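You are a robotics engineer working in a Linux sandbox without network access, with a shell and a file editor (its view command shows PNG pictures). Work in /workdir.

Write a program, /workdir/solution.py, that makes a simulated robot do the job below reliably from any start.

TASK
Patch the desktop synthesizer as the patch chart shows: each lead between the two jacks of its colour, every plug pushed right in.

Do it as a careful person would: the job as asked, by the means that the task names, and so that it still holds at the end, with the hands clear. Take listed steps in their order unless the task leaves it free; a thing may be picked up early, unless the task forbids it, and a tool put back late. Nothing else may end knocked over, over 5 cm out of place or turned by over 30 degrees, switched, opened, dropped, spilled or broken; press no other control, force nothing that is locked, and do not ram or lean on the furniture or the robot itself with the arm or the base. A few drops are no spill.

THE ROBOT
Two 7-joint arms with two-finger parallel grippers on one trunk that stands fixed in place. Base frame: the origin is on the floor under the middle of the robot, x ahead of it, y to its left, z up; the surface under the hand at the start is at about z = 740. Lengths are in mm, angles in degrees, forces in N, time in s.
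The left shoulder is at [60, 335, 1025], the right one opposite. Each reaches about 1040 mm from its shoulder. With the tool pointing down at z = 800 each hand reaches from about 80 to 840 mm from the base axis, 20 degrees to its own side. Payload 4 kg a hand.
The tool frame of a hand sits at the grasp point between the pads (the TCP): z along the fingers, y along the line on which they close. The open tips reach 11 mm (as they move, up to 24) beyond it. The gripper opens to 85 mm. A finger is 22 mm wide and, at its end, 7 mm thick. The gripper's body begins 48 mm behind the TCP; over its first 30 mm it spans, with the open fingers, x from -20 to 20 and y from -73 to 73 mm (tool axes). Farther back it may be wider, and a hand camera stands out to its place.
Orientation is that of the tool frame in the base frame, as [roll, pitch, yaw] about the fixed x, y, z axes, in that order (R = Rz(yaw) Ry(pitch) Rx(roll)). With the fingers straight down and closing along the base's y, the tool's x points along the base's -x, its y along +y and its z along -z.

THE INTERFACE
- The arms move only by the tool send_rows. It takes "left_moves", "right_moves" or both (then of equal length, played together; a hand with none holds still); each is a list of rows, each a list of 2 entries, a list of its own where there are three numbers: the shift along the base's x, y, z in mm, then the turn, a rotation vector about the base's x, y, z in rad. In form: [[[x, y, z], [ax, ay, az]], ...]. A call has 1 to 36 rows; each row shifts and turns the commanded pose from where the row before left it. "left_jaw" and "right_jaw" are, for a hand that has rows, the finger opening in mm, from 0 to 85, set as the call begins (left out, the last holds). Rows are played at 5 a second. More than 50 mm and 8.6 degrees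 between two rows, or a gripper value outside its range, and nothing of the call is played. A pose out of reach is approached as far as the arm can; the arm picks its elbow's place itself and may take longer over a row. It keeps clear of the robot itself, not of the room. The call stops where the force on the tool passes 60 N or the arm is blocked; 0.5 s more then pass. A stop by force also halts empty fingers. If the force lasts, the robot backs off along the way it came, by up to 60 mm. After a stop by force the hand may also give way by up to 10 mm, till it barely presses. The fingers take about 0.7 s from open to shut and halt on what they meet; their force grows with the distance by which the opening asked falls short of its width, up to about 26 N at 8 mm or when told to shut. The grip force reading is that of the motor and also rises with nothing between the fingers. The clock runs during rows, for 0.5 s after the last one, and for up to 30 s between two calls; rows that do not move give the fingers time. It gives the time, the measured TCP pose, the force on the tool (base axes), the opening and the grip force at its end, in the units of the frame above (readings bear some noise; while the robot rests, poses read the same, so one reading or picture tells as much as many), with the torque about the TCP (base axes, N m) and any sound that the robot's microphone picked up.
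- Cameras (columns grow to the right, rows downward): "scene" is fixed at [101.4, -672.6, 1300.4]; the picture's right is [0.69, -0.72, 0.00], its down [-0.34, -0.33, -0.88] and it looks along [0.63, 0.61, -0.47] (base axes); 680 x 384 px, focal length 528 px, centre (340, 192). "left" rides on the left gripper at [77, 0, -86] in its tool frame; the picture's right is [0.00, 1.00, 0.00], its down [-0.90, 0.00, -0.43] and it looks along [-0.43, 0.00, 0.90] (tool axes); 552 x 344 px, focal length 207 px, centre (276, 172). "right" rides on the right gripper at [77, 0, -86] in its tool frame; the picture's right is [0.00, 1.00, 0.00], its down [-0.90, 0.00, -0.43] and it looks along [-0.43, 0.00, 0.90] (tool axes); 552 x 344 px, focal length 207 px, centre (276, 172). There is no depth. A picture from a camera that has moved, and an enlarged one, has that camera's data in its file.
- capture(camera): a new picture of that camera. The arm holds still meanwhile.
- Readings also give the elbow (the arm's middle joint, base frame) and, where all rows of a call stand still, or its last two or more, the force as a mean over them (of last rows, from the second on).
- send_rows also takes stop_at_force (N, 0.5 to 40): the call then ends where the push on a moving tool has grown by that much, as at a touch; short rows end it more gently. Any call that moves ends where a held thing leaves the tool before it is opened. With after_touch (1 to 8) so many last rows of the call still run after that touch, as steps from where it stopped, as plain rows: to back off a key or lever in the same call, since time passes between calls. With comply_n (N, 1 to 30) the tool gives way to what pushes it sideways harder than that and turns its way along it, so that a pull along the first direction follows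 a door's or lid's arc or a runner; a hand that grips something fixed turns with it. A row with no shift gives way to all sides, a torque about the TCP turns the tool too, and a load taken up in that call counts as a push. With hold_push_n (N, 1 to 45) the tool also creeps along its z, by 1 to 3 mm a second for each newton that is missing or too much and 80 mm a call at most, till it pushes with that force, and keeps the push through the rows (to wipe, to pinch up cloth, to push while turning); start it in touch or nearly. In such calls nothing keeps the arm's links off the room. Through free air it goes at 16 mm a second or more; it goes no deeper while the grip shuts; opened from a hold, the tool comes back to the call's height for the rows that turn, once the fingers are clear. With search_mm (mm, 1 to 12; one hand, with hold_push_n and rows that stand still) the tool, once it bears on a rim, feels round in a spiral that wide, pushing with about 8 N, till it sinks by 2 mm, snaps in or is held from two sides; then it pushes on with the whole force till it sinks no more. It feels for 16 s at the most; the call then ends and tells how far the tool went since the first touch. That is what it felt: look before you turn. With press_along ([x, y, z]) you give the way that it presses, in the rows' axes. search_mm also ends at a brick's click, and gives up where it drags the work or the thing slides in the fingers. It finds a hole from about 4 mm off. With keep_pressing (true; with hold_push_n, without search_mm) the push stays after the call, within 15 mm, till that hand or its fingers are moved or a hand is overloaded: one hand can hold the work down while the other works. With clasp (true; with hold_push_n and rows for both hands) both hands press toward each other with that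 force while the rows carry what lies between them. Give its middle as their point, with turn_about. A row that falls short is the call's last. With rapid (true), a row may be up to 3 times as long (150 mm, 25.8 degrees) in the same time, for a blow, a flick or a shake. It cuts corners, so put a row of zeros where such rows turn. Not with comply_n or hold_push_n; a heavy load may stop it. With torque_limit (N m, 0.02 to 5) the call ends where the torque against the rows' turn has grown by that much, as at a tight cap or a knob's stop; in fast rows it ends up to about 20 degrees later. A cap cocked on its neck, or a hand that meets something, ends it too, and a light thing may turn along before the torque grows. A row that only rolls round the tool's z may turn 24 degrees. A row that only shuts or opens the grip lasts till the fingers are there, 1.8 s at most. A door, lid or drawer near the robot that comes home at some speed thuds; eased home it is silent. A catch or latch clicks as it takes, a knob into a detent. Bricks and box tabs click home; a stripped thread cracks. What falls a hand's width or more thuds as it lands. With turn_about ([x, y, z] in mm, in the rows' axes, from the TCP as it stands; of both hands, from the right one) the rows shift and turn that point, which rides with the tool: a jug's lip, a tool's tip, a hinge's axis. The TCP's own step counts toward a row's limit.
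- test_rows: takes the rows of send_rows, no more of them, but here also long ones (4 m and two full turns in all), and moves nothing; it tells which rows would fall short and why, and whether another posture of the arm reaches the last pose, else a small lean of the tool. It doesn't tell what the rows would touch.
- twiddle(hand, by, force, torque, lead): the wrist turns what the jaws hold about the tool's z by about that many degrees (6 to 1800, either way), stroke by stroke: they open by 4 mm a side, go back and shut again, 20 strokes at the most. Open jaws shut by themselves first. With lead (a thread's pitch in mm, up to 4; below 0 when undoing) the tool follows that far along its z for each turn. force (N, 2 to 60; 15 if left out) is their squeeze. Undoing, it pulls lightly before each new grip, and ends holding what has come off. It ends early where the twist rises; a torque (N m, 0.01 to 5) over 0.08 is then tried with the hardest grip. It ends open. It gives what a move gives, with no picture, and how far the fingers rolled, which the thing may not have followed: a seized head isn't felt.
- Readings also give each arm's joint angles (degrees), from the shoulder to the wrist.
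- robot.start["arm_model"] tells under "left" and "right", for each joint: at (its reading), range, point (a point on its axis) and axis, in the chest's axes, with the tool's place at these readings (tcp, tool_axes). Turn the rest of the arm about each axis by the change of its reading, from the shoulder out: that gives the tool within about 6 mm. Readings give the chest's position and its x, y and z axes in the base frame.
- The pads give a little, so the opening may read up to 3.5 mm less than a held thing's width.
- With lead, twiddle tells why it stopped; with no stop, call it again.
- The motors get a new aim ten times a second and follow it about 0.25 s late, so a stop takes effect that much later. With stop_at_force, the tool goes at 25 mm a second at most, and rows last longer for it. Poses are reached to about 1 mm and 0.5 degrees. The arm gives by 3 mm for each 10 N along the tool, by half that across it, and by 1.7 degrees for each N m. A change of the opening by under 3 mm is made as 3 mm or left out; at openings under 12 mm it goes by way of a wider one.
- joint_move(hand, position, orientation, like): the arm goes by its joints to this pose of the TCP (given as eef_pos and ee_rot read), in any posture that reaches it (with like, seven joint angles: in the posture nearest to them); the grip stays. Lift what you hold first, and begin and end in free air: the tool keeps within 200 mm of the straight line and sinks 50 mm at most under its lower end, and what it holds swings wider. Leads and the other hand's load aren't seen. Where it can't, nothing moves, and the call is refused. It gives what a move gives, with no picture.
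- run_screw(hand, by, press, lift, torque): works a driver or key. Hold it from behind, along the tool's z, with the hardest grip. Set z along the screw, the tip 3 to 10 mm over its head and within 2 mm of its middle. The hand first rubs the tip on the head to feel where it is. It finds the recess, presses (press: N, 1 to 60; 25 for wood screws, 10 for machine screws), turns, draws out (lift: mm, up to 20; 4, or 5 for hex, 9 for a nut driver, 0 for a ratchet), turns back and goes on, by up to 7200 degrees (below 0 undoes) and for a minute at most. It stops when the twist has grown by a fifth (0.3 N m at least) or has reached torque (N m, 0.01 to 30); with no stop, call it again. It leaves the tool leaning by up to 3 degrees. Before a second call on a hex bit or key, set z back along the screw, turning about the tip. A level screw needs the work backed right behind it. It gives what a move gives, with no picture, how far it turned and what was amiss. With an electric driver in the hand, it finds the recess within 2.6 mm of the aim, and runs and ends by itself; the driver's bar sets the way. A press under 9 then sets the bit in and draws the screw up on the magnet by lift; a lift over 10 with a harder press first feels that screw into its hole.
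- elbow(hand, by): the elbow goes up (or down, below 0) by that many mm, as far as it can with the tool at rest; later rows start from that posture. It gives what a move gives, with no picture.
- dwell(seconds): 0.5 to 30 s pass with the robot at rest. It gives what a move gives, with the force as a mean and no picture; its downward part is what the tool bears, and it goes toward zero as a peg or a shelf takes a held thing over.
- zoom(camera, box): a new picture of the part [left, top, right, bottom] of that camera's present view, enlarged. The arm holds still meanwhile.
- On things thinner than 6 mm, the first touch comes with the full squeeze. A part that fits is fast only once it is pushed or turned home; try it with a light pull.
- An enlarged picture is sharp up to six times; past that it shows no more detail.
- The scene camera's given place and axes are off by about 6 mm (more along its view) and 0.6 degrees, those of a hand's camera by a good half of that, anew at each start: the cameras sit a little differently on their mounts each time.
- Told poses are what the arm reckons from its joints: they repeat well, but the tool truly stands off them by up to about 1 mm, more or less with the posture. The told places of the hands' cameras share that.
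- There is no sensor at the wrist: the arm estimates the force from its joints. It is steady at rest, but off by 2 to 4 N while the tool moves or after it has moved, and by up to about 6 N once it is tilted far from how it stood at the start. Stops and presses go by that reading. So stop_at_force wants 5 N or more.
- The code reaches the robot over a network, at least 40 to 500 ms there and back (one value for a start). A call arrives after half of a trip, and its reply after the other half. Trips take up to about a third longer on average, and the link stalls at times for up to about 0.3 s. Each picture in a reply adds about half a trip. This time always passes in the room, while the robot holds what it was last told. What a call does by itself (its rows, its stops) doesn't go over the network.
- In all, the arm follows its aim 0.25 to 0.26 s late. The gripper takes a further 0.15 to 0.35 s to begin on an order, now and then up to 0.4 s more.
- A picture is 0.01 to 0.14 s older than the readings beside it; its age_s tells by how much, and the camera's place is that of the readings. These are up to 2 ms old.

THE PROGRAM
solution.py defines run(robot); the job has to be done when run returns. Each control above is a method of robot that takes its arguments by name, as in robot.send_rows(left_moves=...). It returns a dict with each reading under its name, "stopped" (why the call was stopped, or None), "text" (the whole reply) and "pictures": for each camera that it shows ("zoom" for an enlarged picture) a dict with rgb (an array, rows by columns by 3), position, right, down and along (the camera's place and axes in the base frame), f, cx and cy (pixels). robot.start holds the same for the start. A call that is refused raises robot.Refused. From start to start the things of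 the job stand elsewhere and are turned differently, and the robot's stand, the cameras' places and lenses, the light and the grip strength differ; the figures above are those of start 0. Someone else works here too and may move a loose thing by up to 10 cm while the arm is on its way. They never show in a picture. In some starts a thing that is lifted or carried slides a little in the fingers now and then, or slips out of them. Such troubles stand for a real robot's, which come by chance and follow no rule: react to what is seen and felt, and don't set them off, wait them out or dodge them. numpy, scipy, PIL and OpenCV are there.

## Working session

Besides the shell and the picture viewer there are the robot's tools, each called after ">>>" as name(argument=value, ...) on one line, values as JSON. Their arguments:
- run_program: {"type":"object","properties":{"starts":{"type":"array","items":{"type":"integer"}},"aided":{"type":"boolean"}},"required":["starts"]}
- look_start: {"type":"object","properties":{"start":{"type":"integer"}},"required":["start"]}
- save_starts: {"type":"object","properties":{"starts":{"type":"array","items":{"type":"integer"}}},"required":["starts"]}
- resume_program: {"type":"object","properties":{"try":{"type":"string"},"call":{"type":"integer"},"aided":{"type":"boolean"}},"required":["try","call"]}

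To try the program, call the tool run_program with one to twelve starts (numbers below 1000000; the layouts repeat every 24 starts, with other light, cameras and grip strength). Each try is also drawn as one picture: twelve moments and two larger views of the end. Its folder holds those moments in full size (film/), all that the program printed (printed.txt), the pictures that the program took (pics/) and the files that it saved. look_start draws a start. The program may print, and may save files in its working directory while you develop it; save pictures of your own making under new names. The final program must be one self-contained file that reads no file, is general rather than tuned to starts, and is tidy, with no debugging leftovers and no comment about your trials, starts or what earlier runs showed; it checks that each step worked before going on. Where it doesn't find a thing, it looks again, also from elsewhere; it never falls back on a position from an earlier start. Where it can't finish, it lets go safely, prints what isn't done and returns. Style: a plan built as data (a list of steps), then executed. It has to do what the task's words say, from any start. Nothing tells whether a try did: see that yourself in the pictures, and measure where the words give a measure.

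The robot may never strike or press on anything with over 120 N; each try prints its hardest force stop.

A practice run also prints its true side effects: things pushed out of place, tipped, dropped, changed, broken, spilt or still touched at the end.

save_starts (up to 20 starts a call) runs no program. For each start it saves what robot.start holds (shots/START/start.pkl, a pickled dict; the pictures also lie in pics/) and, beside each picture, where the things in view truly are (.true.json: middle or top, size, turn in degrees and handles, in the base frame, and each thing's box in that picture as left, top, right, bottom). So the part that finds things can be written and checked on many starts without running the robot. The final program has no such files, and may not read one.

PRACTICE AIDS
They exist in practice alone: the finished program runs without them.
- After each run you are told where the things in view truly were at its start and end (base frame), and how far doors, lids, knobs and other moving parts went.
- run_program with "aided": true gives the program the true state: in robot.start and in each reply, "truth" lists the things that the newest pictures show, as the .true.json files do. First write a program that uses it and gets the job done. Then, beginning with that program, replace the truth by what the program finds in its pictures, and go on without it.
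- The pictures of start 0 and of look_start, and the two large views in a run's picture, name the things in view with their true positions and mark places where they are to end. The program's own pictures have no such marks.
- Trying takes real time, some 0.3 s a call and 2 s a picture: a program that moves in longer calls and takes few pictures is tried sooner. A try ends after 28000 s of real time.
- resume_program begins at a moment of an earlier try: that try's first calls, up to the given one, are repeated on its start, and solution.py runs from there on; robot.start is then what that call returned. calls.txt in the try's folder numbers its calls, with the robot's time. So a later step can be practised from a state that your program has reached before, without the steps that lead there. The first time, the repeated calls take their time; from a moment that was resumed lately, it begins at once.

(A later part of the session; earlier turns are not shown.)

```bash
cd /workdir && ls && wc -l s1_vision.py s2_arms.py s3_job.py s0_dev.py && cat s3_job.py
```

```text
build.py
d11.py
dump11.py
dv.py
e1.py
e2.py
e3.py
e4.py
e5.py
e6.py
e7.py
e8.py
exp12.py
lg.sh
lib0.py
mont.py
old_s1c.py
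old_s3.py
old_s3b.py
old_s3c.py
pics
runs
s0_dev.py
s1_vision.py
s2_arms.py
s3_job.py
shots
sm.sh
solution.py
start0
t1.py
t10.py
t11.py
t12.py
t13.py
t14.py
t15.py
t16.py
t17.py
t18.sh
t19.py
t20.py
t21.py
t22.py
t23.py
t24.py
t25.py
t26.py
t27.py
t28.py
t29.py
t3.py
t30.py
t31.py
t32.py
t4.py
t5.py
t6.py
t7.py
t8.py
t9.py
util.py
v
vis1.py
vis2.py
vis3.py
  402 s1_vision.py
  171 s2_arms.py
  618 s3_job.py
   61 s0_dev.py
 1252 total
# ---------------------------------------------------------------- the job

SETBACKS_PER_LEAD = 6

# How far a plug stands out of its jack: at the detent, at most when it is right in, and beyond doubt.
AT_DETENT, RIGHT_IN, SURELY_IN = 6.5, 1.2, 0.7

# From how far back and up a hand watches a dangling plug, one try after the other.
WATCHING = [(95, 100), (95, 50), (130, 130)]

# Where a plug comes down beside its jack, one try after the other, to get past the cables.
DESCENTS = [(-18, 0), (20, 0), (-10, -13), (-10, 13)]


class Job:
    """What is known of the scene, and the steps of the plan."""

    def __init__(self, robot):
        self.arms = Arms(robot)
        self.centre, self.yaw = None, 0.
        self.patch, self.paper = {}, {}
        self.lying = {}             # colour: its plugs, where they were last seen
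        self.lead = None            # the colour being worked on
        self.held = {}              # hand: its Grip
        self.plugged = {}           # jack: how far its plug stands out
        self.rechecked = set()      # jacks whose plugs were looked at a second time from close by
        self.setbacks = Counter()

    @property
    def jacks(self):
        return self.centre + JACKS @ about_z(self.yaw).T

    @property
    def empty(self):
        return [jack for jack in range(len(JACKS)) if jack not in self.plugged]

    def is_in(self, jack):
        return self.plugged.get(jack, np.inf) < RIGHT_IN

    def near_synth(self, x, y, z):
        return self.centre + about_z(self.yaw) @ [x, y, z]

    def drop_to(self, point):
        """How far the panel, board or table under a point is below the panel."""
        x, y, _ = abs((point - self.centre) @ about_z(self.yaw))
        return 0. if x < 95 and y < 190 else PANEL_OVER_BOARD if x < 162 and y < 442 else PANEL_OVER_TABLE

    def maps(self, views, colour):
        return [(view, colour_map(view, colour, self.paper[view.hand])) for view in views]

    def go(self, ways, *pace, **options):
        if not self.arms.move(ways, *pace, **options):
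            raise Trouble('a hand did not get where it was sent')

    def both(self, pose_of, **options):
        self.arms.move({hand: [pose_of(side)] for hand, side in SIDE.items()}, **options)

    def rest(self, hand):
        return np.array([540., 0.6 * self.centre[1] + 270 * SIDE[hand], self.centre[2] + 220]), leaning(0, 25)

    def turning_place(self, hand, y, height):
        """Where a hand rolls over between its two ways of working, camera on top and camera underneath."""
        return np.array([560, y, self.centre[2] + height]), scooping(-55 * SIDE[hand], 50)

    def park(self, hand):
        arms = self.arms
        position, axes = arms.pose(hand)
        raised = within_reach(hand, np.r_[position[:2], max(position[2], self.centre[2] + 170)], axes)
        rolled = [self.turning_place(hand, position[1], 220)] if axes[2, 0] > 0 else []
        if not arms.move({hand: [raised, *rolled, self.rest(hand)]}) or arms.is_wound_up(hand):
            arms.unwind(hand, *self.rest(hand))

    # ---- looking the scene over

    def find_synth(self):
        arms = self.arms
        for hand, side in SIDE.items():
            if arms.is_wound_up(hand):
                arms.unwind(hand, [500, 60 + 270 * side, 1080], leaning(0, 15))
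        for x, spread, z in ((560, 200, 1020), (600, 130, 1100), (520, 280, 1100)):
            self.both(lambda side: ([x, 60 + spread * side, z], leaning(0, 15)), jaws={'left': 85, 'right': 85})
            pose = find_panel([arms.look(hand) for hand in SIDE])
            if pose:
                self.centre, self.yaw = pose
                return
        raise Trouble('the synthesizer was not found')

    def read_the_chart(self):
        readings = []
        for x, y, z, size in ((-70, 130, 300, 400), (-50, 100, 280, 480), (-90, 170, 330, 560)):
            self.both(lambda side: (self.near_synth(x, y * side, z), leaning(-10 * side, 45)))
            for hand in SIDE:
                found = read_chart(self.arms.look(hand, self.near_synth(265, 0, 80), size))
                if found:
                    readings.append(found[0])
                    self.paper[hand] = found[1]
            note('chart', readings, self.paper)  #dev
            if readings and len(self.paper) == 2 and readings.count(readings[-1]) >= 2:
                self.patch = readings[-1]
                return
        raise Trouble('the chart could not be read')

    def over_leads(self, side):
        return self.near_synth(-20, 345 * side, 130), scooping(-72 * side, 55)

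    def measure_jacks(self):
        arms = self.arms

        def pictures(pose_of, size):
            self.both(pose_of)
            return [arms.look(hand, self.near_synth(-35, 70 * side, 0), size) for hand, side in SIDE.items()]

        for shift in (0, -20, 20):
            views = pictures(lambda side: (self.near_synth(shift - 60, 110 * side, 100), leaning(0, 12)), 170)
            pose = find_jack_rows(views, self.centre, self.yaw, self.empty)
            if not pose:
                continue
            views += pictures(lambda side: (self.near_synth(shift - 90, 100 * side, 95), leaning(-25 * side)), 150)
            views += pictures(lambda side: (self.near_synth(shift - 40, 190 * side, 130), scooping(-75 * side, 60)), 200)
            self.both(self.over_leads)
            fingers = [arms.look(hand, arms.pose(hand)[0] + 8 * arms.pose(hand)[1][:, 0], 80) for hand in SIDE]
            fit = adjust(views, fingers, *pose)
            if fit:
                self.centre, self.yaw, arms.error = fit
                return
        raise Trouble('the jacks were not found')

    def look_for(self, colours, pose_of, y, drops):
        """Notes the plugs that lie about y to either side of the synthesizer, so far below its panel."""
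        self.both(pose_of)
        found = {colour: [] for colour in colours}
        for hand, side in SIDE.items():
            view = self.arms.look(hand, self.near_synth(0, y * side, -drops[0]), 240)
            for colour in colours:
                maps = self.maps([view], colour)
                for drop in drops:
                    plugs = lying_plugs(maps, self.near_synth(0, y * side, RADIUS - drop), 210, 130)
                    found[colour] += [plug for plug in plugs if self.drop_to(plug.centre) == drop]
        note('lying', {c: [(p.centre.round(), round(p.score, 2)) for p in found[c]] for c in found})  #dev
        self.lying.update({colour: sorted(plugs, key=lambda p: -p.score)[:2] for colour, plugs in found.items() if plugs})
        self.arms.move({hand: [self.rest(hand)] for hand in SIDE})

    def find_leads(self):
        self.look_for(self.patch, self.over_leads, 280, [PANEL_OVER_BOARD])

    def search(self, colour):
        """Looks for a lead beside the synthesizer, on and before it, and farther out."""
        drops = [PANEL_OVER_BOARD, PANEL_OVER_TABLE, 0.]
        for pose_of, y in ((self.over_leads, 280),
                           (lambda side: (self.near_synth(-50, 110 * side, 230), leaning(0, 12)), 90),
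                           (lambda side: (self.near_synth(-120, 400 * side, 200), leaning(25 * side, 25)), 500)):
            self.look_for([colour], pose_of, y, drops)
            if colour in self.lying:
                return
        raise Trouble(f'the {colour} lead was not found')

    def follow_synth(self):
        """Checks that the jacks are still where they were, and finds them anew if not."""
        views = [self.arms.look(hand, self.near_synth(-35, 0, 0), 260) for hand in SIDE]
        pose = find_jack_rows(views, self.centre, self.yaw, self.empty)
        if not pose:
            rough = find_panel([self.arms.look(hand) for hand in SIDE])
            pose = rough and find_jack_rows(views, np.r_[rough[0][:2], self.centre[2]], rough[1], self.empty)
        pose = pose and settle(views, *pose, self.empty)
        note('follow', pose and (pose[0] - self.centre, pose[1] - self.yaw))  #dev
        if pose and np.abs(pose[0] + JACKS @ about_z(pose[1]).T - self.jacks).max() > 2:
            say('SYNTH', (pose[0] - self.centre)[:2].round(), round(pose[1] - self.yaw, 1))  #dev
            self.centre, self.yaw = pose

    # ---- taking a lead in both hands

    def holds_plug(self, hand):
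        return 9 < self.arms.width(hand) < 14

    def check_grips(self):
        if not all(map(self.holds_plug, self.held)):
            raise Trouble(f'a {self.lead} plug is not in the fingers')

    def grasp(self, hand, plug, backward, dip):
        """Grasp of a lying plug along or against its pin, turned as far as the reach asks: (turn, pose, grip)."""
        radial = bearing(plug.centre - SHOULDER[hand])
        off = (bearing(plug.axis) + 180 * backward - radial + 180) % 360 - 180
        for turn in range(0, 60, 3):
            azimuth = radial + off - np.sign(off) * turn
            axes, ahead = scooping(azimuth, dip), heading(azimuth)
            position = plug.centre - RADIUS * UP - 4.5 * ahead - axes @ FINGER_CORNER
            if abs(off) - turn < 112 and stretch(hand, position, axes) < LONGEST_REACH:
                break
        behind = [plug.centre - step * ahead for step in (40, 80, 120)]
        if dip == SLANT and any(self.drop_to(point) < self.drop_to(plug.centre) - 20 for point in behind):
            turn += 90
        grip = Grip((plug.centre - UP - position) @ axes, (-ahead if backward else ahead) @ axes, dip == SLANT)
        return turn, (position, axes), grip

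    def approach(self, hand, position, axes):
        hover = position - 55 * axes[:, 2] + 15 * UP
        return [self.turning_place(hand, position[1], 200), within_reach(hand, hover + 90 * UP, axes), (hover, axes)]

    def choose_grasp(self, plugs):
        """Prefers the front plug, a grip to plug in from, and fingers that need not turn the plug."""
        choices = []
        for rank, plug in enumerate(sorted(plugs, key=lambda p: p.centre[0])):
            for hand, side in SIDE.items():
                across = side * (plug.centre[1] - self.centre[1]) < 0
                for style in ((False, SLANT), (False, 65), (True, 65)):
                    turn, pose, grip = self.grasp(hand, plug, *style)
                    choices.append((turn + 15 * (not grip.handy) + 40 * rank + 25 * across, hand, plug, style, pose))
        for _, hand, plug, style, pose in sorted(choices, key=lambda choice: choice[0])[:6]:
            if self.arms.can_reach(hand, self.approach(hand, *pose) + [pose]):
                return hand, plug, style
        raise Trouble(f'the {self.lead} lead is out of reach')

    def pick(self, colour):
        """Takes a plug and whisks it up over its twin, before that can roll into another lead."""
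        arms = self.arms
        if colour not in self.lying:
            self.search(colour)
        plugs = self.lying.pop(colour)
        hand, plug, style = self.choose_grasp(plugs)
        to_twin = sum(other.centre - plug.centre for other in plugs) * [1, 1, 0]
        self.go({hand: self.approach(hand, *self.grasp(hand, plug, *style)[1])}, jaws={hand: 30})
        seen = lying_plugs(self.maps([arms.look(hand, plug.centre, 90)], colour), plug.centre, 25, 25)
        seen = [p for p in seen if np.linalg.norm(p.centre - plug.centre) < 20 and p.axis @ plug.axis > 0.9]
        note('pick', colour, hand, style, plug, seen)  #dev
        if not seen:
            raise Trouble(f'the {colour} plug is no longer where it was seen')
        turn, (position, axes), self.held[hand] = self.grasp(hand, seen[0], *style)
        self.go({hand: [(position + 18 * UP, axes), (position - 0.3 * UP, axes)]}, 12, 2)
        level, aside = scooping(bearing(axes[:, 2])), to_twin + 70 * plug.axis
        lift = [within_reach(hand, position + height * UP + share * aside, between(axes, level, share))
                for height, share in ((100, 0.15), (200, 0.45), (320, 1), (420, 1))]
        arms.send({hand: [STILL] + arms.rows_through({hand: lift}, 145, 1, 25)[hand]}, {hand: 0}, rapid=True)
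        self.check_grips()
        arms.move({hand: [self.turning_place(hand, position[1], 410), self.hang_pose(hand)]}, easing=5)

    def hang_point(self, hand):
        return np.array([self.centre[0] - 130, np.clip(self.centre[1] + 100 * SIDE[hand], -250, 250), self.centre[2] + 130])

    def hang_pose(self, hand):
        """Pose at which the free plug dangles at the hang point, given how the cable leaves the hand."""
        azimuth, grip = -25 * SIDE[hand], self.held[hand]
        axes = leaning(azimuth)
        cable = -axes @ grip.axis
        bend = (np.degrees(np.arctan2(cable @ heading(azimuth), -cable[2])) + 90) % 360 - 90
        out, down = (np.interp(bend, (-90, 0, 90, 180), arc) for arc in ((-90, 0, 90, 50), (335, 389, 335, 272)))
        return self.hang_point(hand) + [-out, 0, down] - axes @ grip.centre, axes

    def catch_pose(self, hand, point, back=0., up=0.):
        azimuth = -52 * SIDE[hand]
        return point - leaning(azimuth) @ UPRIGHT.centre - back * heading(azimuth) + up * UP, leaning(azimuth)

    def watch_hanging(self, colour, guess):
        """The plug that dangles near the guess, once it has stopped swinging."""
        last, misses = None, 0
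        for count in range(12):
            self.arms.wait(0.5 if last else 2.5 + 2 * misses)
            self.check_grips()
            plug = hanging_plug(self.maps([self.arms.look(hand, guess, 150) for hand in SIDE], colour), guess)
            note('hanging', colour, plug, 'off', plug.centre - guess)  #dev
            if plug.score > 0.35 and last and np.linalg.norm(plug.centre - last.centre) < 2:
                if count > 4: say('swing', count)  #dev
                return plug
            last, misses = (plug, misses) if plug.score > 0.35 else (None, misses + 1)
            if misses > 3:
                break
        raise Trouble(f'the hanging {colour} plug was not seen at rest')

    def catch(self, colour):
        arms = self.arms
        holder, = self.held
        hand, hanging = OTHER[holder], self.hang_pose(holder)
        if not arms.is_at(holder, *hanging):
            arms.move({holder: [hanging]}, easing=5)
        guess = self.hang_point(holder) + arms.pose(holder)[0] - hanging[0]
        back, up = WATCHING[self.setbacks[colour] % len(WATCHING)]
        self.go({hand: [self.catch_pose(hand, guess, back, up)]}, jaws={hand: 46})
        plug = self.watch_hanging(colour, guess)
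< truncated lines 350-381 >
...t an offset from a jack."""
        grip = grip or self.held[hand]
        tip = grip.centre + TO_TIP * grip.axis
        for turn in range(20, 51, 5):
            axes = leaning(-turn * SIDE[hand], np.degrees(np.arctan2(grip.axis[0], grip.axis[2])))
            if stretch(hand, self.jacks[jack] - axes @ tip, axes) < 690:
                break
        return self.jacks[jack] + offset - axes @ tip, axes

    def depth(self, hand, jack):
        return (self.over(hand, jack, 0)[0] - self.arms.pose(hand)[0])[2]

    def waiting_way(self, hand, jack, busy):
        """Way to where a hand holds its plug while the other hand works at the busy jack."""
        apart = self.jacks[jack] - self.jacks[busy]
        aside = np.array([0, SIDE[hand] * max(0, 170 - abs(apart[1])), 0])
        waiting = aside + UP * np.sqrt(max(215 ** 2 - np.sum((apart + aside) ** 2), 60 ** 2))
        return [self.over(hand, jack, offset, UPRIGHT) for offset in (aside + [-30, 0, 200], aside + 180 * UP, waiting)]

    def twin(self, jack):
        return sum(self.patch[self.lead]) - jack

    def hand_for(self, jack):
        twin = self.twin(jack)
        return 'left' if (jack % 10, jack) < (twin % 10, twin) else 'right'

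    def bring(self, hand, jack):
        """Brings a plug over its jack so that the slack falls backward."""
        if len(self.held) == 2:
            self.go({hand: [self.over(hand, jack, offset) for offset in ([-20, 0, 200], 130 * UP, 10 * UP)],
                     OTHER[hand]: self.waiting_way(OTHER[hand], self.twin(jack), jack)}, 36)
            return
        behind = max(b for b in range(0, 61, 15) if not b or stretch(hand, *self.over(hand, jack, [b, 0, 70])) < LONGEST_REACH)
        offsets = [behind, 30 * SIDE[hand], 130], [behind, 0, 70], [0, 0, 50], [0, 0, 10]
        self.go({hand: [self.over(hand, jack, offset) for offset in offsets]}, 28, 2)

    def find_hole(self, hand, jack):
        """Lowers the pin into the jack, feeling round where it meets the rim; tells whether it is in."""
        arms = self.arms
        for width, sweep in ((6, []), (9, [[-12, 0, 10], [-12, 0, 2], [6, 0, 2], [0, 0, 3]])):
            if sweep:
                arms.move({hand: [self.over(hand, jack, offset) for offset in [10 * UP] + sweep]}, 5, 1)
            arms.move({hand: [self.over(hand, jack, -16 * UP)]}, 2, 1, stop_at_force=8)
            touched = self.depth(hand, jack)
            say('', self.lead[:2] + hand[0], round(touched))  #dev
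            if touched > 5:
                return True
            arms.send({hand: [STILL] * 6}, hold_push_n=9, search_mm=width, press_along=[0, 0, -1])
            say('s', round(self.depth(hand, jack)))  #dev
            self.check_grips()
            if self.depth(hand, jack) > min(touched + 3, 5) > -1:
                return True
        return False

    def round_plug(self, hand, jack):
        """Pose that has the fingers high on the body of the plug that stands in a jack."""
        return self.over(hand, jack, (self.plugged[jack] - PIN) * UP, UPRIGHT)

    def regrip(self, hand, jack):
        """Shuts the loosened fingers on the plug that stands in a jack, so that nothing strains it sideways."""
        arms = self.arms
        position, axes = self.round_plug(hand, jack)
        position += axes[:, 1] * np.clip((arms.pose(hand)[0] - position) @ axes[:, 1], -1, 1)
        arms.move({hand: [(position, axes)]}, 5, 1)
        arms.grip(hand, 0)
        self.held[hand] = UPRIGHT
        if arms.width(hand) < RADIUS:
            del self.plugged[jack]
        self.check_grips()

    def push(self, hand, jack, lean):
        """Pushes harder and harder till the plug has snapped in and bears firmly, then eases off.

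        The arm bends outward under load, so the push leans toward the shoulder.
        """
        arms = self.arms
        way = lean * unit((SHOULDER[hand] - self.jacks[jack]) * [1, 1, 0]) - UP
        start, travel = arms.pose(hand)[0], 0
        for step in (self.plugged.get(jack, AT_DETENT) + 10, 4, 4, 4):
            count = int(np.ceil(step / 3))
            arms.shift(hand, [way * step / count] * count)
            travel += step
            say('p' + 'xS'[arms.snapped] + str(round(arms.reading[hand + '_force'][2])))  #dev
            if arms.snapped and arms.reading[hand + '_force'][2] > 14:
                break
        sunk = (start - arms.pose(hand)[0])[2] - 1
        arms.shift(hand, [(-travel * way - sunk * UP) / 3] * 3)

    def stands_out(self, hand, jack, unseen):
        out = rim_height(self.arms.look(hand, self.jacks[jack] + 18 * UP, 70), self.jacks[jack])
        true = [t['centre'][2] - 809 for t in keep.truth or [] if 'plug' in t['name'] and np.linalg.norm(t['centre'][:2] - self.jacks[jack][:2]) < 6]  #dev
        say(('h?' if out is None else f'h{out:.1f}') + (f'({true[0]:.0f})' if true and true[0] else ''))  #dev
        return unseen if out is None else max(out, 0)

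    def loosen(self, hand, jack):
        """Loosens the fingers and gauges the plug; where its rim is hidden, the snap has to tell."""
        self.arms.grip(hand, LOOSE)
        self.plugged[jack] = min(self.stands_out(hand, jack, 0 if self.arms.snapped else RIGHT_IN), AT_DETENT)

    def askew(self, hand, jack, surely):
        """The trouble of a plug that won't go in; the hand takes it out of the cables."""
        self.lift_clear(hand, self.over(hand, jack, 130 * UP)[0])
        self.held[hand] = self.held[hand]._replace(handy=not surely)
        return Trouble(f'the {self.lead} plug did not go into its jack')

    def insert(self, hand, jack):
        """Finds the jack from just above it and pushes the plug in; the fingers loosen only once it stays there."""
        self.check_grips()
        self.arms.snapped = False
        self.arms.look(hand, self.jacks[jack] + 15 * UP, 90)  #dev
        if not self.find_hole(hand, jack):
            raise self.askew(hand, jack, self.setbacks[self.lead] % 2)
        self.push(hand, jack, 0.28)
        if self.arms.snapped or self.stands_out(hand, jack, np.inf) < AT_DETENT + 1:
            self.loosen(hand, jack)

    def press(self, hand, jack):
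        """Pushes a plug that stands out once more, from a fresh grip."""
        if self.plugged.get(jack, 0) > SURELY_IN:
            say('RE')  #dev
            self.regrip(hand, jack)
            self.arms.snapped = False
            self.push(hand, jack, 0.22)
            self.loosen(hand, jack)

    def draw_out(self, hand, jack):
        if jack in self.plugged:
            self.regrip(hand, jack)
            del self.plugged[jack]
        self.arms.move({hand: [self.over(hand, jack, 15 * UP)]}, 4, 1)
        self.check_grips()

    def work_home(self, hand, jack):
        """A plug that won't go right in has a cable under it: it is drawn out and comes down another way."""
        self.press(hand, jack)
        for x, y in DESCENTS:
            if self.is_in(jack):
                break
            say('AGAIN', x, y)  #dev
            self.draw_out(hand, jack)
            self.arms.move({hand: [self.over(hand, jack, 75 * UP)]}, 12, 1, stop_at_force=6)
            offsets = [x, y, -self.depth(hand, jack)], [x, y, 8], [0, 0, 8]
            self.arms.move({hand: [self.over(hand, jack, offset) for offset in offsets]}, 10, 1)
            self.insert(hand, jack)
            self.press(hand, jack)
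        if jack not in self.plugged:
            raise self.askew(hand, jack, True)
        self.let_go(hand)

    def lift_clear(self, hand, position):
        """Raises a hand out of the cables, easing off any that it catches."""
        arms = self.arms
        axes = arms.pose(hand)[1]
        ahead = unit(axes[:, 2] * [1, 1, 0])
        for ease in (15 * ahead - 8 * UP, -20 * ahead - 8 * UP, 20 * axes[:, 1] - 8 * UP, -20 * axes[:, 1] - 8 * UP):
            if arms.move({hand: [(position, axes)]}, 25, 1, stop_at_force=6):
                return
            say('CAUGHT', round(arms.pose(hand)[0][2] - self.centre[2]))  #dev
            arms.move({hand: [(arms.pose(hand)[0] + ease, axes)]}, 12, 1)
        arms.move({hand: [(position, axes)]}, 10, 1)

    def let_go(self, hand):
        self.arms.grip(hand, 20)
        self.held.pop(hand, None)
        position, axes = self.arms.pose(hand)
        self.lift_clear(hand, position + 120 * UP - 70 * axes[:, 2] * [1, 1, 0])
        self.park(hand)

    def plug_in(self, colour, jack):
        if len(self.held) == 1 and self.setbacks[colour]:
            self.follow_synth()
        hand = self.hand_for(jack) if len(self.held) == 2 else next(iter(self.held))
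        self.bring(hand, jack)
        self.insert(hand, jack)
        self.work_home(hand, jack)

    # ---- putting things right

    def reach_for(self, hand, jack):
        """Puts a hand's fingers round the plug that stands in a jack."""
        position, axes = self.round_plug(hand, jack)
        back = axes[:, 2] * [1, 1, 0]
        self.go({hand: [(position + 150 * UP - 110 * back, axes), (position + 50 * UP - 55 * back, axes)]}, jaws={hand: 22})
        self.held[hand] = UPRIGHT
        self.go({hand: [(position, axes)]}, 5, 1, stop_at_force=14)

    def reseat(self, colour, jack):
        hand = self.hand_for(jack)
        say('', 'RESEAT', jack)  #dev
        self.reach_for(hand, jack)
        self.plugged[jack] = min(self.stands_out(hand, jack, self.plugged[jack]), AT_DETENT)
        self.rechecked.add(jack)
        self.work_home(hand, jack)

    def unplug(self, colour, jack):
        """Draws a lead out again whose other end is loose, or askew in the other hand, to catch that end anew."""
        hand = OTHER[next(iter(self.held))] if self.held else self.hand_for(jack)
        say('', 'UNPLUG', jack)  #dev
        if self.held:
            self.arms.move({OTHER[hand]: self.waiting_way(OTHER[hand], self.twin(jack), jack)[1:]}, 36)
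        self.reach_for(hand, jack)
        self.draw_out(hand, jack)
        height = 150 if len(self.held) == 2 else 400
        self.lift_clear(hand, within_reach(hand, *self.over(hand, jack, [-0.15 * height, 0, height]))[0])

    def inspect(self):
        """Looks at all plugs once more, from four sides."""
        views = []
        for x, y, z, azimuth in ((-70, 150, 130, -40), (-120, 110, 130, -10)):
            self.both(lambda side: (self.near_synth(x, y * side, z), leaning(azimuth * side)))
            views += [self.arms.look(hand, self.near_synth(-35, 70 * side, 15), 170) for hand, side in SIDE.items()]
        self.follow_synth()
        self.arms.move({hand: [self.rest(hand)] for hand in SIDE})
        bare = {jack for view in views for jack in spot_jacks(view, self.jacks, 3)}
        for jack in list(self.plugged):
            seen = sorted(out for out in (rim_height(view, self.jacks[jack]) for view in views) if out is not None)
            note('inspect', jack, np.round(seen, 1), jack in bare)  #dev
            if jack in bare and not seen:
                del self.plugged[jack]
            elif seen and seen[(len(seen) - 1) // 2] > RIGHT_IN and jack not in self.rechecked:
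                self.plugged[jack] = min(seen[(len(seen) - 1) // 2], AT_DETENT)

    def put_down(self):
        """Lays the lead in the hands down beside the synthesizer, or lets go of it if its other end is in."""
        if len(self.held) == 2:
            self.both(lambda side: (self.near_synth(-125, 75 * side, 15), leaning(-30 * side)))
        for hand in list(self.held):
            if len(self.held) == 1 and not any(jack in self.plugged for jack in self.patch[self.lead]):
                self.arms.move({hand: [(self.near_synth(-40, 300 * SIDE[hand], z), leaning(0)) for z in (380, 30)]}, 25)
            self.let_go(hand)

    def recover(self):
        """After a setback: frees the hands that hold nothing of use, and gives a lead up after too many."""
        self.setbacks[self.lead] += 1
        for hand in SIDE:
            if hand in self.held and not self.holds_plug(hand):
                self.arms.grip(hand, 30)
                del self.held[hand]
                position, axes = self.arms.pose(hand)
                self.lift_clear(hand, position - 60 * axes[:, 2])
            if hand not in self.held:
                self.park(hand)
        if self.setbacks[self.lead] >= SETBACKS_PER_LEAD:
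            self.put_down()

    # ---- the plan

    def unfinished(self):
        return [colour for colour, jacks in self.patch.items() if not all(map(self.is_in, jacks))]

    def turn_of(self, colour):
        """Leads that are begun come first, then those on the right, then those on the left, each side from the back."""
        x, y, _ = min((plug.centre for plug in self.lying.get(colour, [])), key=lambda c: c[0], default=(0, np.inf, 0))
        in_hand, begun = self.held and colour == self.lead, set(self.patch[colour]) & set(self.plugged)
        return not in_hand, not begun, y > self.centre[1], -x

    def steps_for(self, colour):
        jacks = self.patch[colour]
        empty = [jack for jack in jacks if jack not in self.plugged]
        grips = list(self.held.values()) if colour == self.lead else []
        steps, in_hand = [], len(grips)
        if len(empty) == 1 and not any(grip.handy for grip in grips):
            steps, in_hand, empty = [('unplug', colour, sum(jacks) - empty[0])], in_hand + 1, jacks
        if empty == jacks:
            steps += [('pick', colour), ('catch', colour)][in_hand:] + [('make_ready', colour)]
        steps += [('plug_in', colour, jack) for jack in empty]
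        return steps + [('reseat', colour, jack) for jack in jacks if jack not in empty and not self.is_in(jack)]

    def plan(self):
        """The steps that remain, as (action, arguments)."""
        steps = [step for colour in sorted(self.unfinished(), key=self.turn_of)
                 if self.setbacks[colour] < SETBACKS_PER_LEAD for step in self.steps_for(colour)]
        return steps + [('inspect',)] if steps else []


SURVEY = [('find_synth',), ('read_the_chart',), ('measure_jacks',), ('find_leads',)]


def execute(job, plan):
    """Carries the steps out in their order; tells whether all of them worked."""
    try:
        for action, *arguments in plan:
            checkpoint(job, [(action, *arguments)])  #dev
            job.lead = arguments[0] if arguments else None
            getattr(job, action)(*arguments)
    except Trouble as trouble:
        print('Setback:', trouble)
        note('SETBACK', trouble)  #dev
        return False
    return True


def run(robot):
    robot = Counted(robot)  #dev
    job = Job(robot)
    if resumed(job):  #dev
        SURVEY.clear()  #dev
    if not execute(job, SURVEY):
        print('Not done: no lead is patched.')
        return
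    while plan := job.plan():
        if execute(job, plan):
            job.setbacks.update(job.unfinished())
        else:
            job.recover()
    left = job.unfinished()
    print('Not done: ' + ', '.join(left) if left else 'All leads are patched.')
    finish()  #dev
```

```bash
cd /workdir && cat s2_arms.py && cat s0_dev.py && cat build.py && cat sm.sh
```

```text
# ---------------------------------------------------------------- the arms

SIDE = {'left': 1, 'right': -1}
OTHER = {'left': 'right', 'right': 'left'}
SHOULDER = {hand: np.array([60., 335. * side, 1025.]) for hand, side in SIDE.items()}
POSTURE = [-10, 35, -50, 95, 45, 55, 130]
WRIST_BEHIND_TCP, LONGEST_REACH = 309.5, 712.0
CAMERA = np.array([77., 0., -86.])
CAMERA_AXES = np.array([[0, -.903, -.429], [1, 0, 0], [0, -.429, .903]])
STILL = [[0, 0, 0], [0, 0, 0]]

# A plug is held aslant of the fingers, so that its cable clears the palm and its pin the fingertips.
SLANT = 35.0
PIN_WAY = np.array([np.sin(np.radians(SLANT)), 0, np.cos(np.radians(SLANT))])
BESIDE_PIN = np.array([PIN_WAY[2], 0, -PIN_WAY[0]])
FINGER_CORNER = np.array([-11., 0., 24.])

# A plug in the tool's axes, and whether it can be plugged in from that grip.
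Grip = namedtuple('Grip', 'centre axis handy')
UPRIGHT = Grip(22 * PIN_WAY - 11.5 * BESIDE_PIN, PIN_WAY, True)

# An opening that frees a plug and lets no cable in beside it.
LOOSE = 17


class Trouble(Exception):
    """A step did not work out."""


def tool_axes(z, x):
    z = unit(z)
    x = unit(x - z * (x @ z))
    return np.stack([x, np.cross(z, x), z], 1)


def leaning(azimuth, lean=SLANT):
    """Fingers down, leaning so that they point toward the azimuth, the camera underneath."""
    lean = np.radians(lean)
    return tool_axes(heading(azimuth) * np.sin(lean) - UP * np.cos(lean), -UP)


def scooping(azimuth, dip=SLANT):
    """Fingers toward the azimuth and dipping by so much, the camera on top."""
    dip = np.radians(dip)
    return tool_axes(heading(azimuth) * np.cos(dip) - UP * np.sin(dip), UP)


def between(first, second, share):
    """Axes part of the way from one to the other: the fingers swing straight while the tool rolls about them."""
    swing = Rotation.align_vectors([second[:, 2]], [first[:, 2]])[0]
    roll = Rotation.from_matrix(first.T @ swing.as_matrix().T @ second)
    swing, roll = (Rotation.from_rotvec(share * turn.as_rotvec()).as_matrix() for turn in (swing, roll))
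    return swing @ first @ roll


def stretch(hand, position, axes):
    """Distance from the shoulder to the wrist at this pose of the tool."""
    return np.linalg.norm(position - WRIST_BEHIND_TCP * axes[:, 2] - SHOULDER[hand])


def within_reach(hand, position, axes):
    """The pose, drawn level toward the shoulder as far as the arm's reach asks."""
    arm = position - WRIST_BEHIND_TCP * axes[:, 2] - SHOULDER[hand]
    level, room = arm * [1, 1, 0], np.sqrt(max(LONGEST_REACH ** 2 - arm[2] ** 2, 0))
    return position - max(0, np.linalg.norm(level) - room) * unit(level), axes


class Arms:
    """Moves the hands and takes their pictures."""

    def __init__(self, robot):
        self.robot, self.reading = robot, robot.start
        self.error = {hand: np.zeros(9) for hand in SIDE}
        self.lens = robot.start['pictures']
        self.snapped = False

    def pose(self, hand):
        return (self.reading[hand + '_eef_pos'] + self.error[hand][6:],
                Rotation.from_euler('xyz', self.reading[hand + '_ee_rot'], degrees=True).as_matrix())

    def width(self, hand):
        return self.reading[hand + '_width']

    def send(self, rows, jaws=None, **options):
        options.update({hand + '_moves': moves for hand, moves in rows.items()})
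        options.update({hand + '_jaw': width for hand, width in (jaws or {}).items()})
        self.reading = self.robot.send_rows(**options)
        self.snapped = self.heard('snap') or self.snapped
        report(self.reading, rows)  #dev
        if self.heard('pop'): say('POP')  #dev
        if self.heard('thud'): say('THUD')  #dev

    def grip(self, hand, width):
        self.send({hand: [STILL]}, {hand: width})

    def shift(self, hand, steps):
        self.send({hand: [[step.tolist(), [0, 0, 0]] for step in steps]})

    def wait(self, seconds):
        self.reading = self.robot.dwell(seconds=seconds)

    def rows_through(self, ways, speed, easing, turning=8.3):
        """Rows that take the hands through their poses together, averaged over so many rows."""
        ways = {hand: [self.pose(hand), *way] for hand, way in ways.items()}
        places = {hand: np.array([p for p, _ in way], float) for hand, way in ways.items()}
        turns = {hand: Rotation.from_matrix([axes for _, axes in way]) for hand, way in ways.items()}
        legs = [np.linalg.norm(np.diff(p, axis=0), axis=1) / speed for p in places.values()]
        legs += [np.degrees((r[1:] * r[:-1].inv()).magnitude()) / turning for r in turns.values()]
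        knots = np.r_[0, np.cumsum(np.max(legs, 0) + 1e-6)]
        times = np.pad(np.linspace(0, knots[-1], int(np.ceil(knots[-1])) + 1), easing - 1, 'edge')
        windows = np.lib.stride_tricks.sliding_window_view(times, easing)
        rows = {}
        for hand in ways:
            shifts = np.diff([np.interp(windows, knots, p).mean(1) for p in places[hand].T]).T
            axes = Rotation.concatenate([Slerp(knots, turns[hand])(window).mean() for window in windows])
            rows[hand] = np.stack([shifts, (axes[1:] * axes[:-1].inv()).as_rotvec()], 1).tolist()
        return rows

    def move(self, ways, speed=48., easing=3, jaws=None, **options):
        """Takes each hand through its list of (position, axes); tells whether all arrived."""
        rows = self.rows_through(ways, speed, easing)
        for first in range(0, len(next(iter(rows.values()))), 36):
            self.send({hand: moves[first:first + 36] for hand, moves in rows.items()}, jaws, **options)
            if self.reading['stopped']:
                return False
        return all(self.is_at(hand, *way[-1]) for hand, way in ways.items())

    def can_reach(self, hand, way):
        rows = self.rows_through({hand: way}, 150, 1, 25)[hand][:36]
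        return 'fall short' not in self.robot.test_rows(**{hand + '_moves': rows})['text']

    def heard(self, sound):
        return any(line.startswith('heard') and sound in line for line in self.reading['text'].splitlines())

    def is_wound_up(self, hand):
        return np.abs(np.subtract(self.reading[hand + '_joint angles'], POSTURE)).max() > 100

    def is_at(self, hand, position, axes):
        here, turned = self.pose(hand)
        return np.linalg.norm(here - position) < 4 and Rotation.from_matrix(turned @ axes.T).magnitude() < 0.05

    def unwind(self, hand, position, axes):
        """Goes to a pose in free air by the joints, into the usual posture."""
        try:
            self.reading = self.robot.joint_move(
                hand=hand, position=list(map(float, position)), like=POSTURE,
                orientation=Rotation.from_matrix(axes).as_euler('xyz', degrees=True).tolist())
            report(self.reading, [hand], 'unwind')  #dev
        except self.robot.Refused:
            note('unwind refused')  #dev
            self.move({hand: [(position, axes)]})

    def look(self, hand, point=None, size=None):
        """A picture from a hand: the whole view, or enlarged to so many mm about a point."""
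        if point is None:
            reply = self.robot.capture(camera=hand)
            picture = reply['pictures'][hand]
        else:
            position, axes = self.pose(hand)
            lens = self.lens[hand]
            middle = np.array([lens['cx'], lens['cy']])
            q = ((point - position) @ axes - CAMERA) @ CAMERA_AXES
            depth = max(q[2], 1.)
            half = middle * np.clip(lens['f'] * size / depth / 2 / middle[1], 1 / 6, 1)
            pixel = np.clip(middle + lens['f'] * q[:2] / depth, half, 2 * middle - half)
            reply = self.robot.zoom(camera=hand, box=[int(v) for v in (*(pixel - half), *(pixel + half))])
            picture = reply['pictures']['zoom']
        keep(picture, hand, self, reply)  #dev
        return View(picture, hand, self.pose(hand), self.error[hand])




import pickle, time, builtins
np.set_printoptions(precision=2, suppress=True, linewidth=250)
_LOG = open('log.txt', 'w', buffering=1); _T0 = time.time(); _PICS = []; _SAY = []; _STEP = ['']
def note(*a):
    if a and isinstance(a[0], str) and a[0] == '=====': _STEP[0] = ' '.join(map(str, a[1:]))
    builtins.print(*a, file=_LOG)
def say(*a, end=''): _SAY.append(' '.join(map(str, a))); note('SAY', *a)
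def report(r, hands, tag=''):
    extra = [l for l in r['text'].split('\n') if l and not l.startswith(('left_', 'right_', 'time', 'chest', 'left joints', 'right joints'))]
    for h in hands:
        note(' ', tag, 't', r['time'], h[0], r[h + '_eef_pos'], r[h + '_ee_rot'], 'F', r[h + '_force'], 'w', r[h + '_width'], 'q', [round(q) for q in r[h + '_joint angles']])
    if r['stopped'] or extra: note('   !!', r['stopped'], extra)
def keep(picture, hand, arms, reply):
    meta = {k: v for k, v in picture.items() if k != 'rgb'}
    _PICS.append(dict(pic=meta, png=cv2.imencode('.png', picture['rgb'])[1], hand=hand, mount=arms.error[hand].copy(), step=_STEP[0],
                      poses={h: arms.pose(h) for h in SIDE}, widths={h: arms.width(h) for h in SIDE}, truth=reply.get('truth'), time=reply.get('time')))
    with open('views.pkl', 'ab') as f: pickle.dump(_PICS.pop(), f)
    keep.truth = reply.get('truth')
    keep.n = getattr(keep, 'n', -1) + 1
    note('  pic', keep.n, hand, 'real', round(time.time() - _T0))
def finish():
    note('SUMMARY', ' '.join(_SAY), 'real', round(time.time() - _T0))

RESUME = None
class Counted:
    def __init__(self, robot): self._r = robot; self.n = 0; self.start = robot.start; self.Refused = robot.Refused
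    def __getattr__(self, name):
        f = getattr(self._r, name)
        def call(**k):
            self.n += 1
            return f(**k)
        return call
def checkpoint(job, plan):
    if time.time() - _T0 > 4200: finish(); raise RuntimeError('dev time limit')
    note('=====', *plan[0]); note('call', job.arms.robot.n)
    state = {k: v for k, v in job.__dict__.items() if k != 'arms'}
    def plain(x):
        if isinstance(x, (Plug, Grip)): return (type(x).__name__, *x)
        if isinstance(x, Counter): return x
        if isinstance(x, dict): return {k: plain(v) for k, v in x.items()}
        if isinstance(x, list): return [plain(v) for v in x]
        return x
    lens = {h: {k: l[k] for k in ('f', 'cx', 'cy')} for h, l in job.arms.lens.items()}
    with open('states.pkl', 'ab') as f: pickle.dump((job.arms.robot.n, plain(state), job.arms.error, lens, plan), f)
def resumed(job):
    if not RESUME: return None
    def back(x):
        if isinstance(x, tuple) and x and isinstance(x[0], str) and x[0] in ('Plug', 'Grip'): return globals()[x[0]](*x[1:])
        if isinstance(x, Counter): return x
        if isinstance(x, dict): return {k: back(v) for k, v in x.items()}
        if isinstance(x, list): return [back(v) for v in x]
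        return x
    with open(f'/workdir/runs/{RESUME[0]}/states.pkl', 'rb') as f:
        while True:
            n, state, mount, lens, plan = pickle.load(f)
            if n == RESUME[1]: break
    job.__dict__.update(back(state)); job.arms.error = mount; job.arms.lens = lens; job.arms.robot.n = n
    job.arms.wait(0.5)
    return plan
import sys,re
src=''.join(open(f).read() for f in ('s1_vision.py','s2_arms.py','s3_job.py'))
if len(sys.argv)>1 and sys.argv[1]=='final':
    src=''.join(l for l in src.splitlines(True) if not l.rstrip().endswith('#dev'))
else:
    src+=open('s0_dev.py').read()
    if len(sys.argv)>1: src+=open(sys.argv[1]).read()
compile(src,'solution.py','exec'); open('solution.py','w').write(src); print(len(src.splitlines()),'lines')
#!/bin/bash
for r in runs/$1*; do echo -n "${r#runs/}: "; grep -h "^SAY\|^SETBACK" $r/log.txt | sed 's/^SAY//; s/^SETBACK.*fingers/[LOST]/; s/^SETBACK.*was sent/[STUCK]/; s/^SETBACK.*no longer.*/[GONE]/; s/^SETBACK.*at rest/[NOHANG]/; s/^SETBACK.*its jack/[NOHOLE]/' | tr '\n' ' ' | sed 's/  */ /g' | cut -c1-${2:-1100}; echo; done
```

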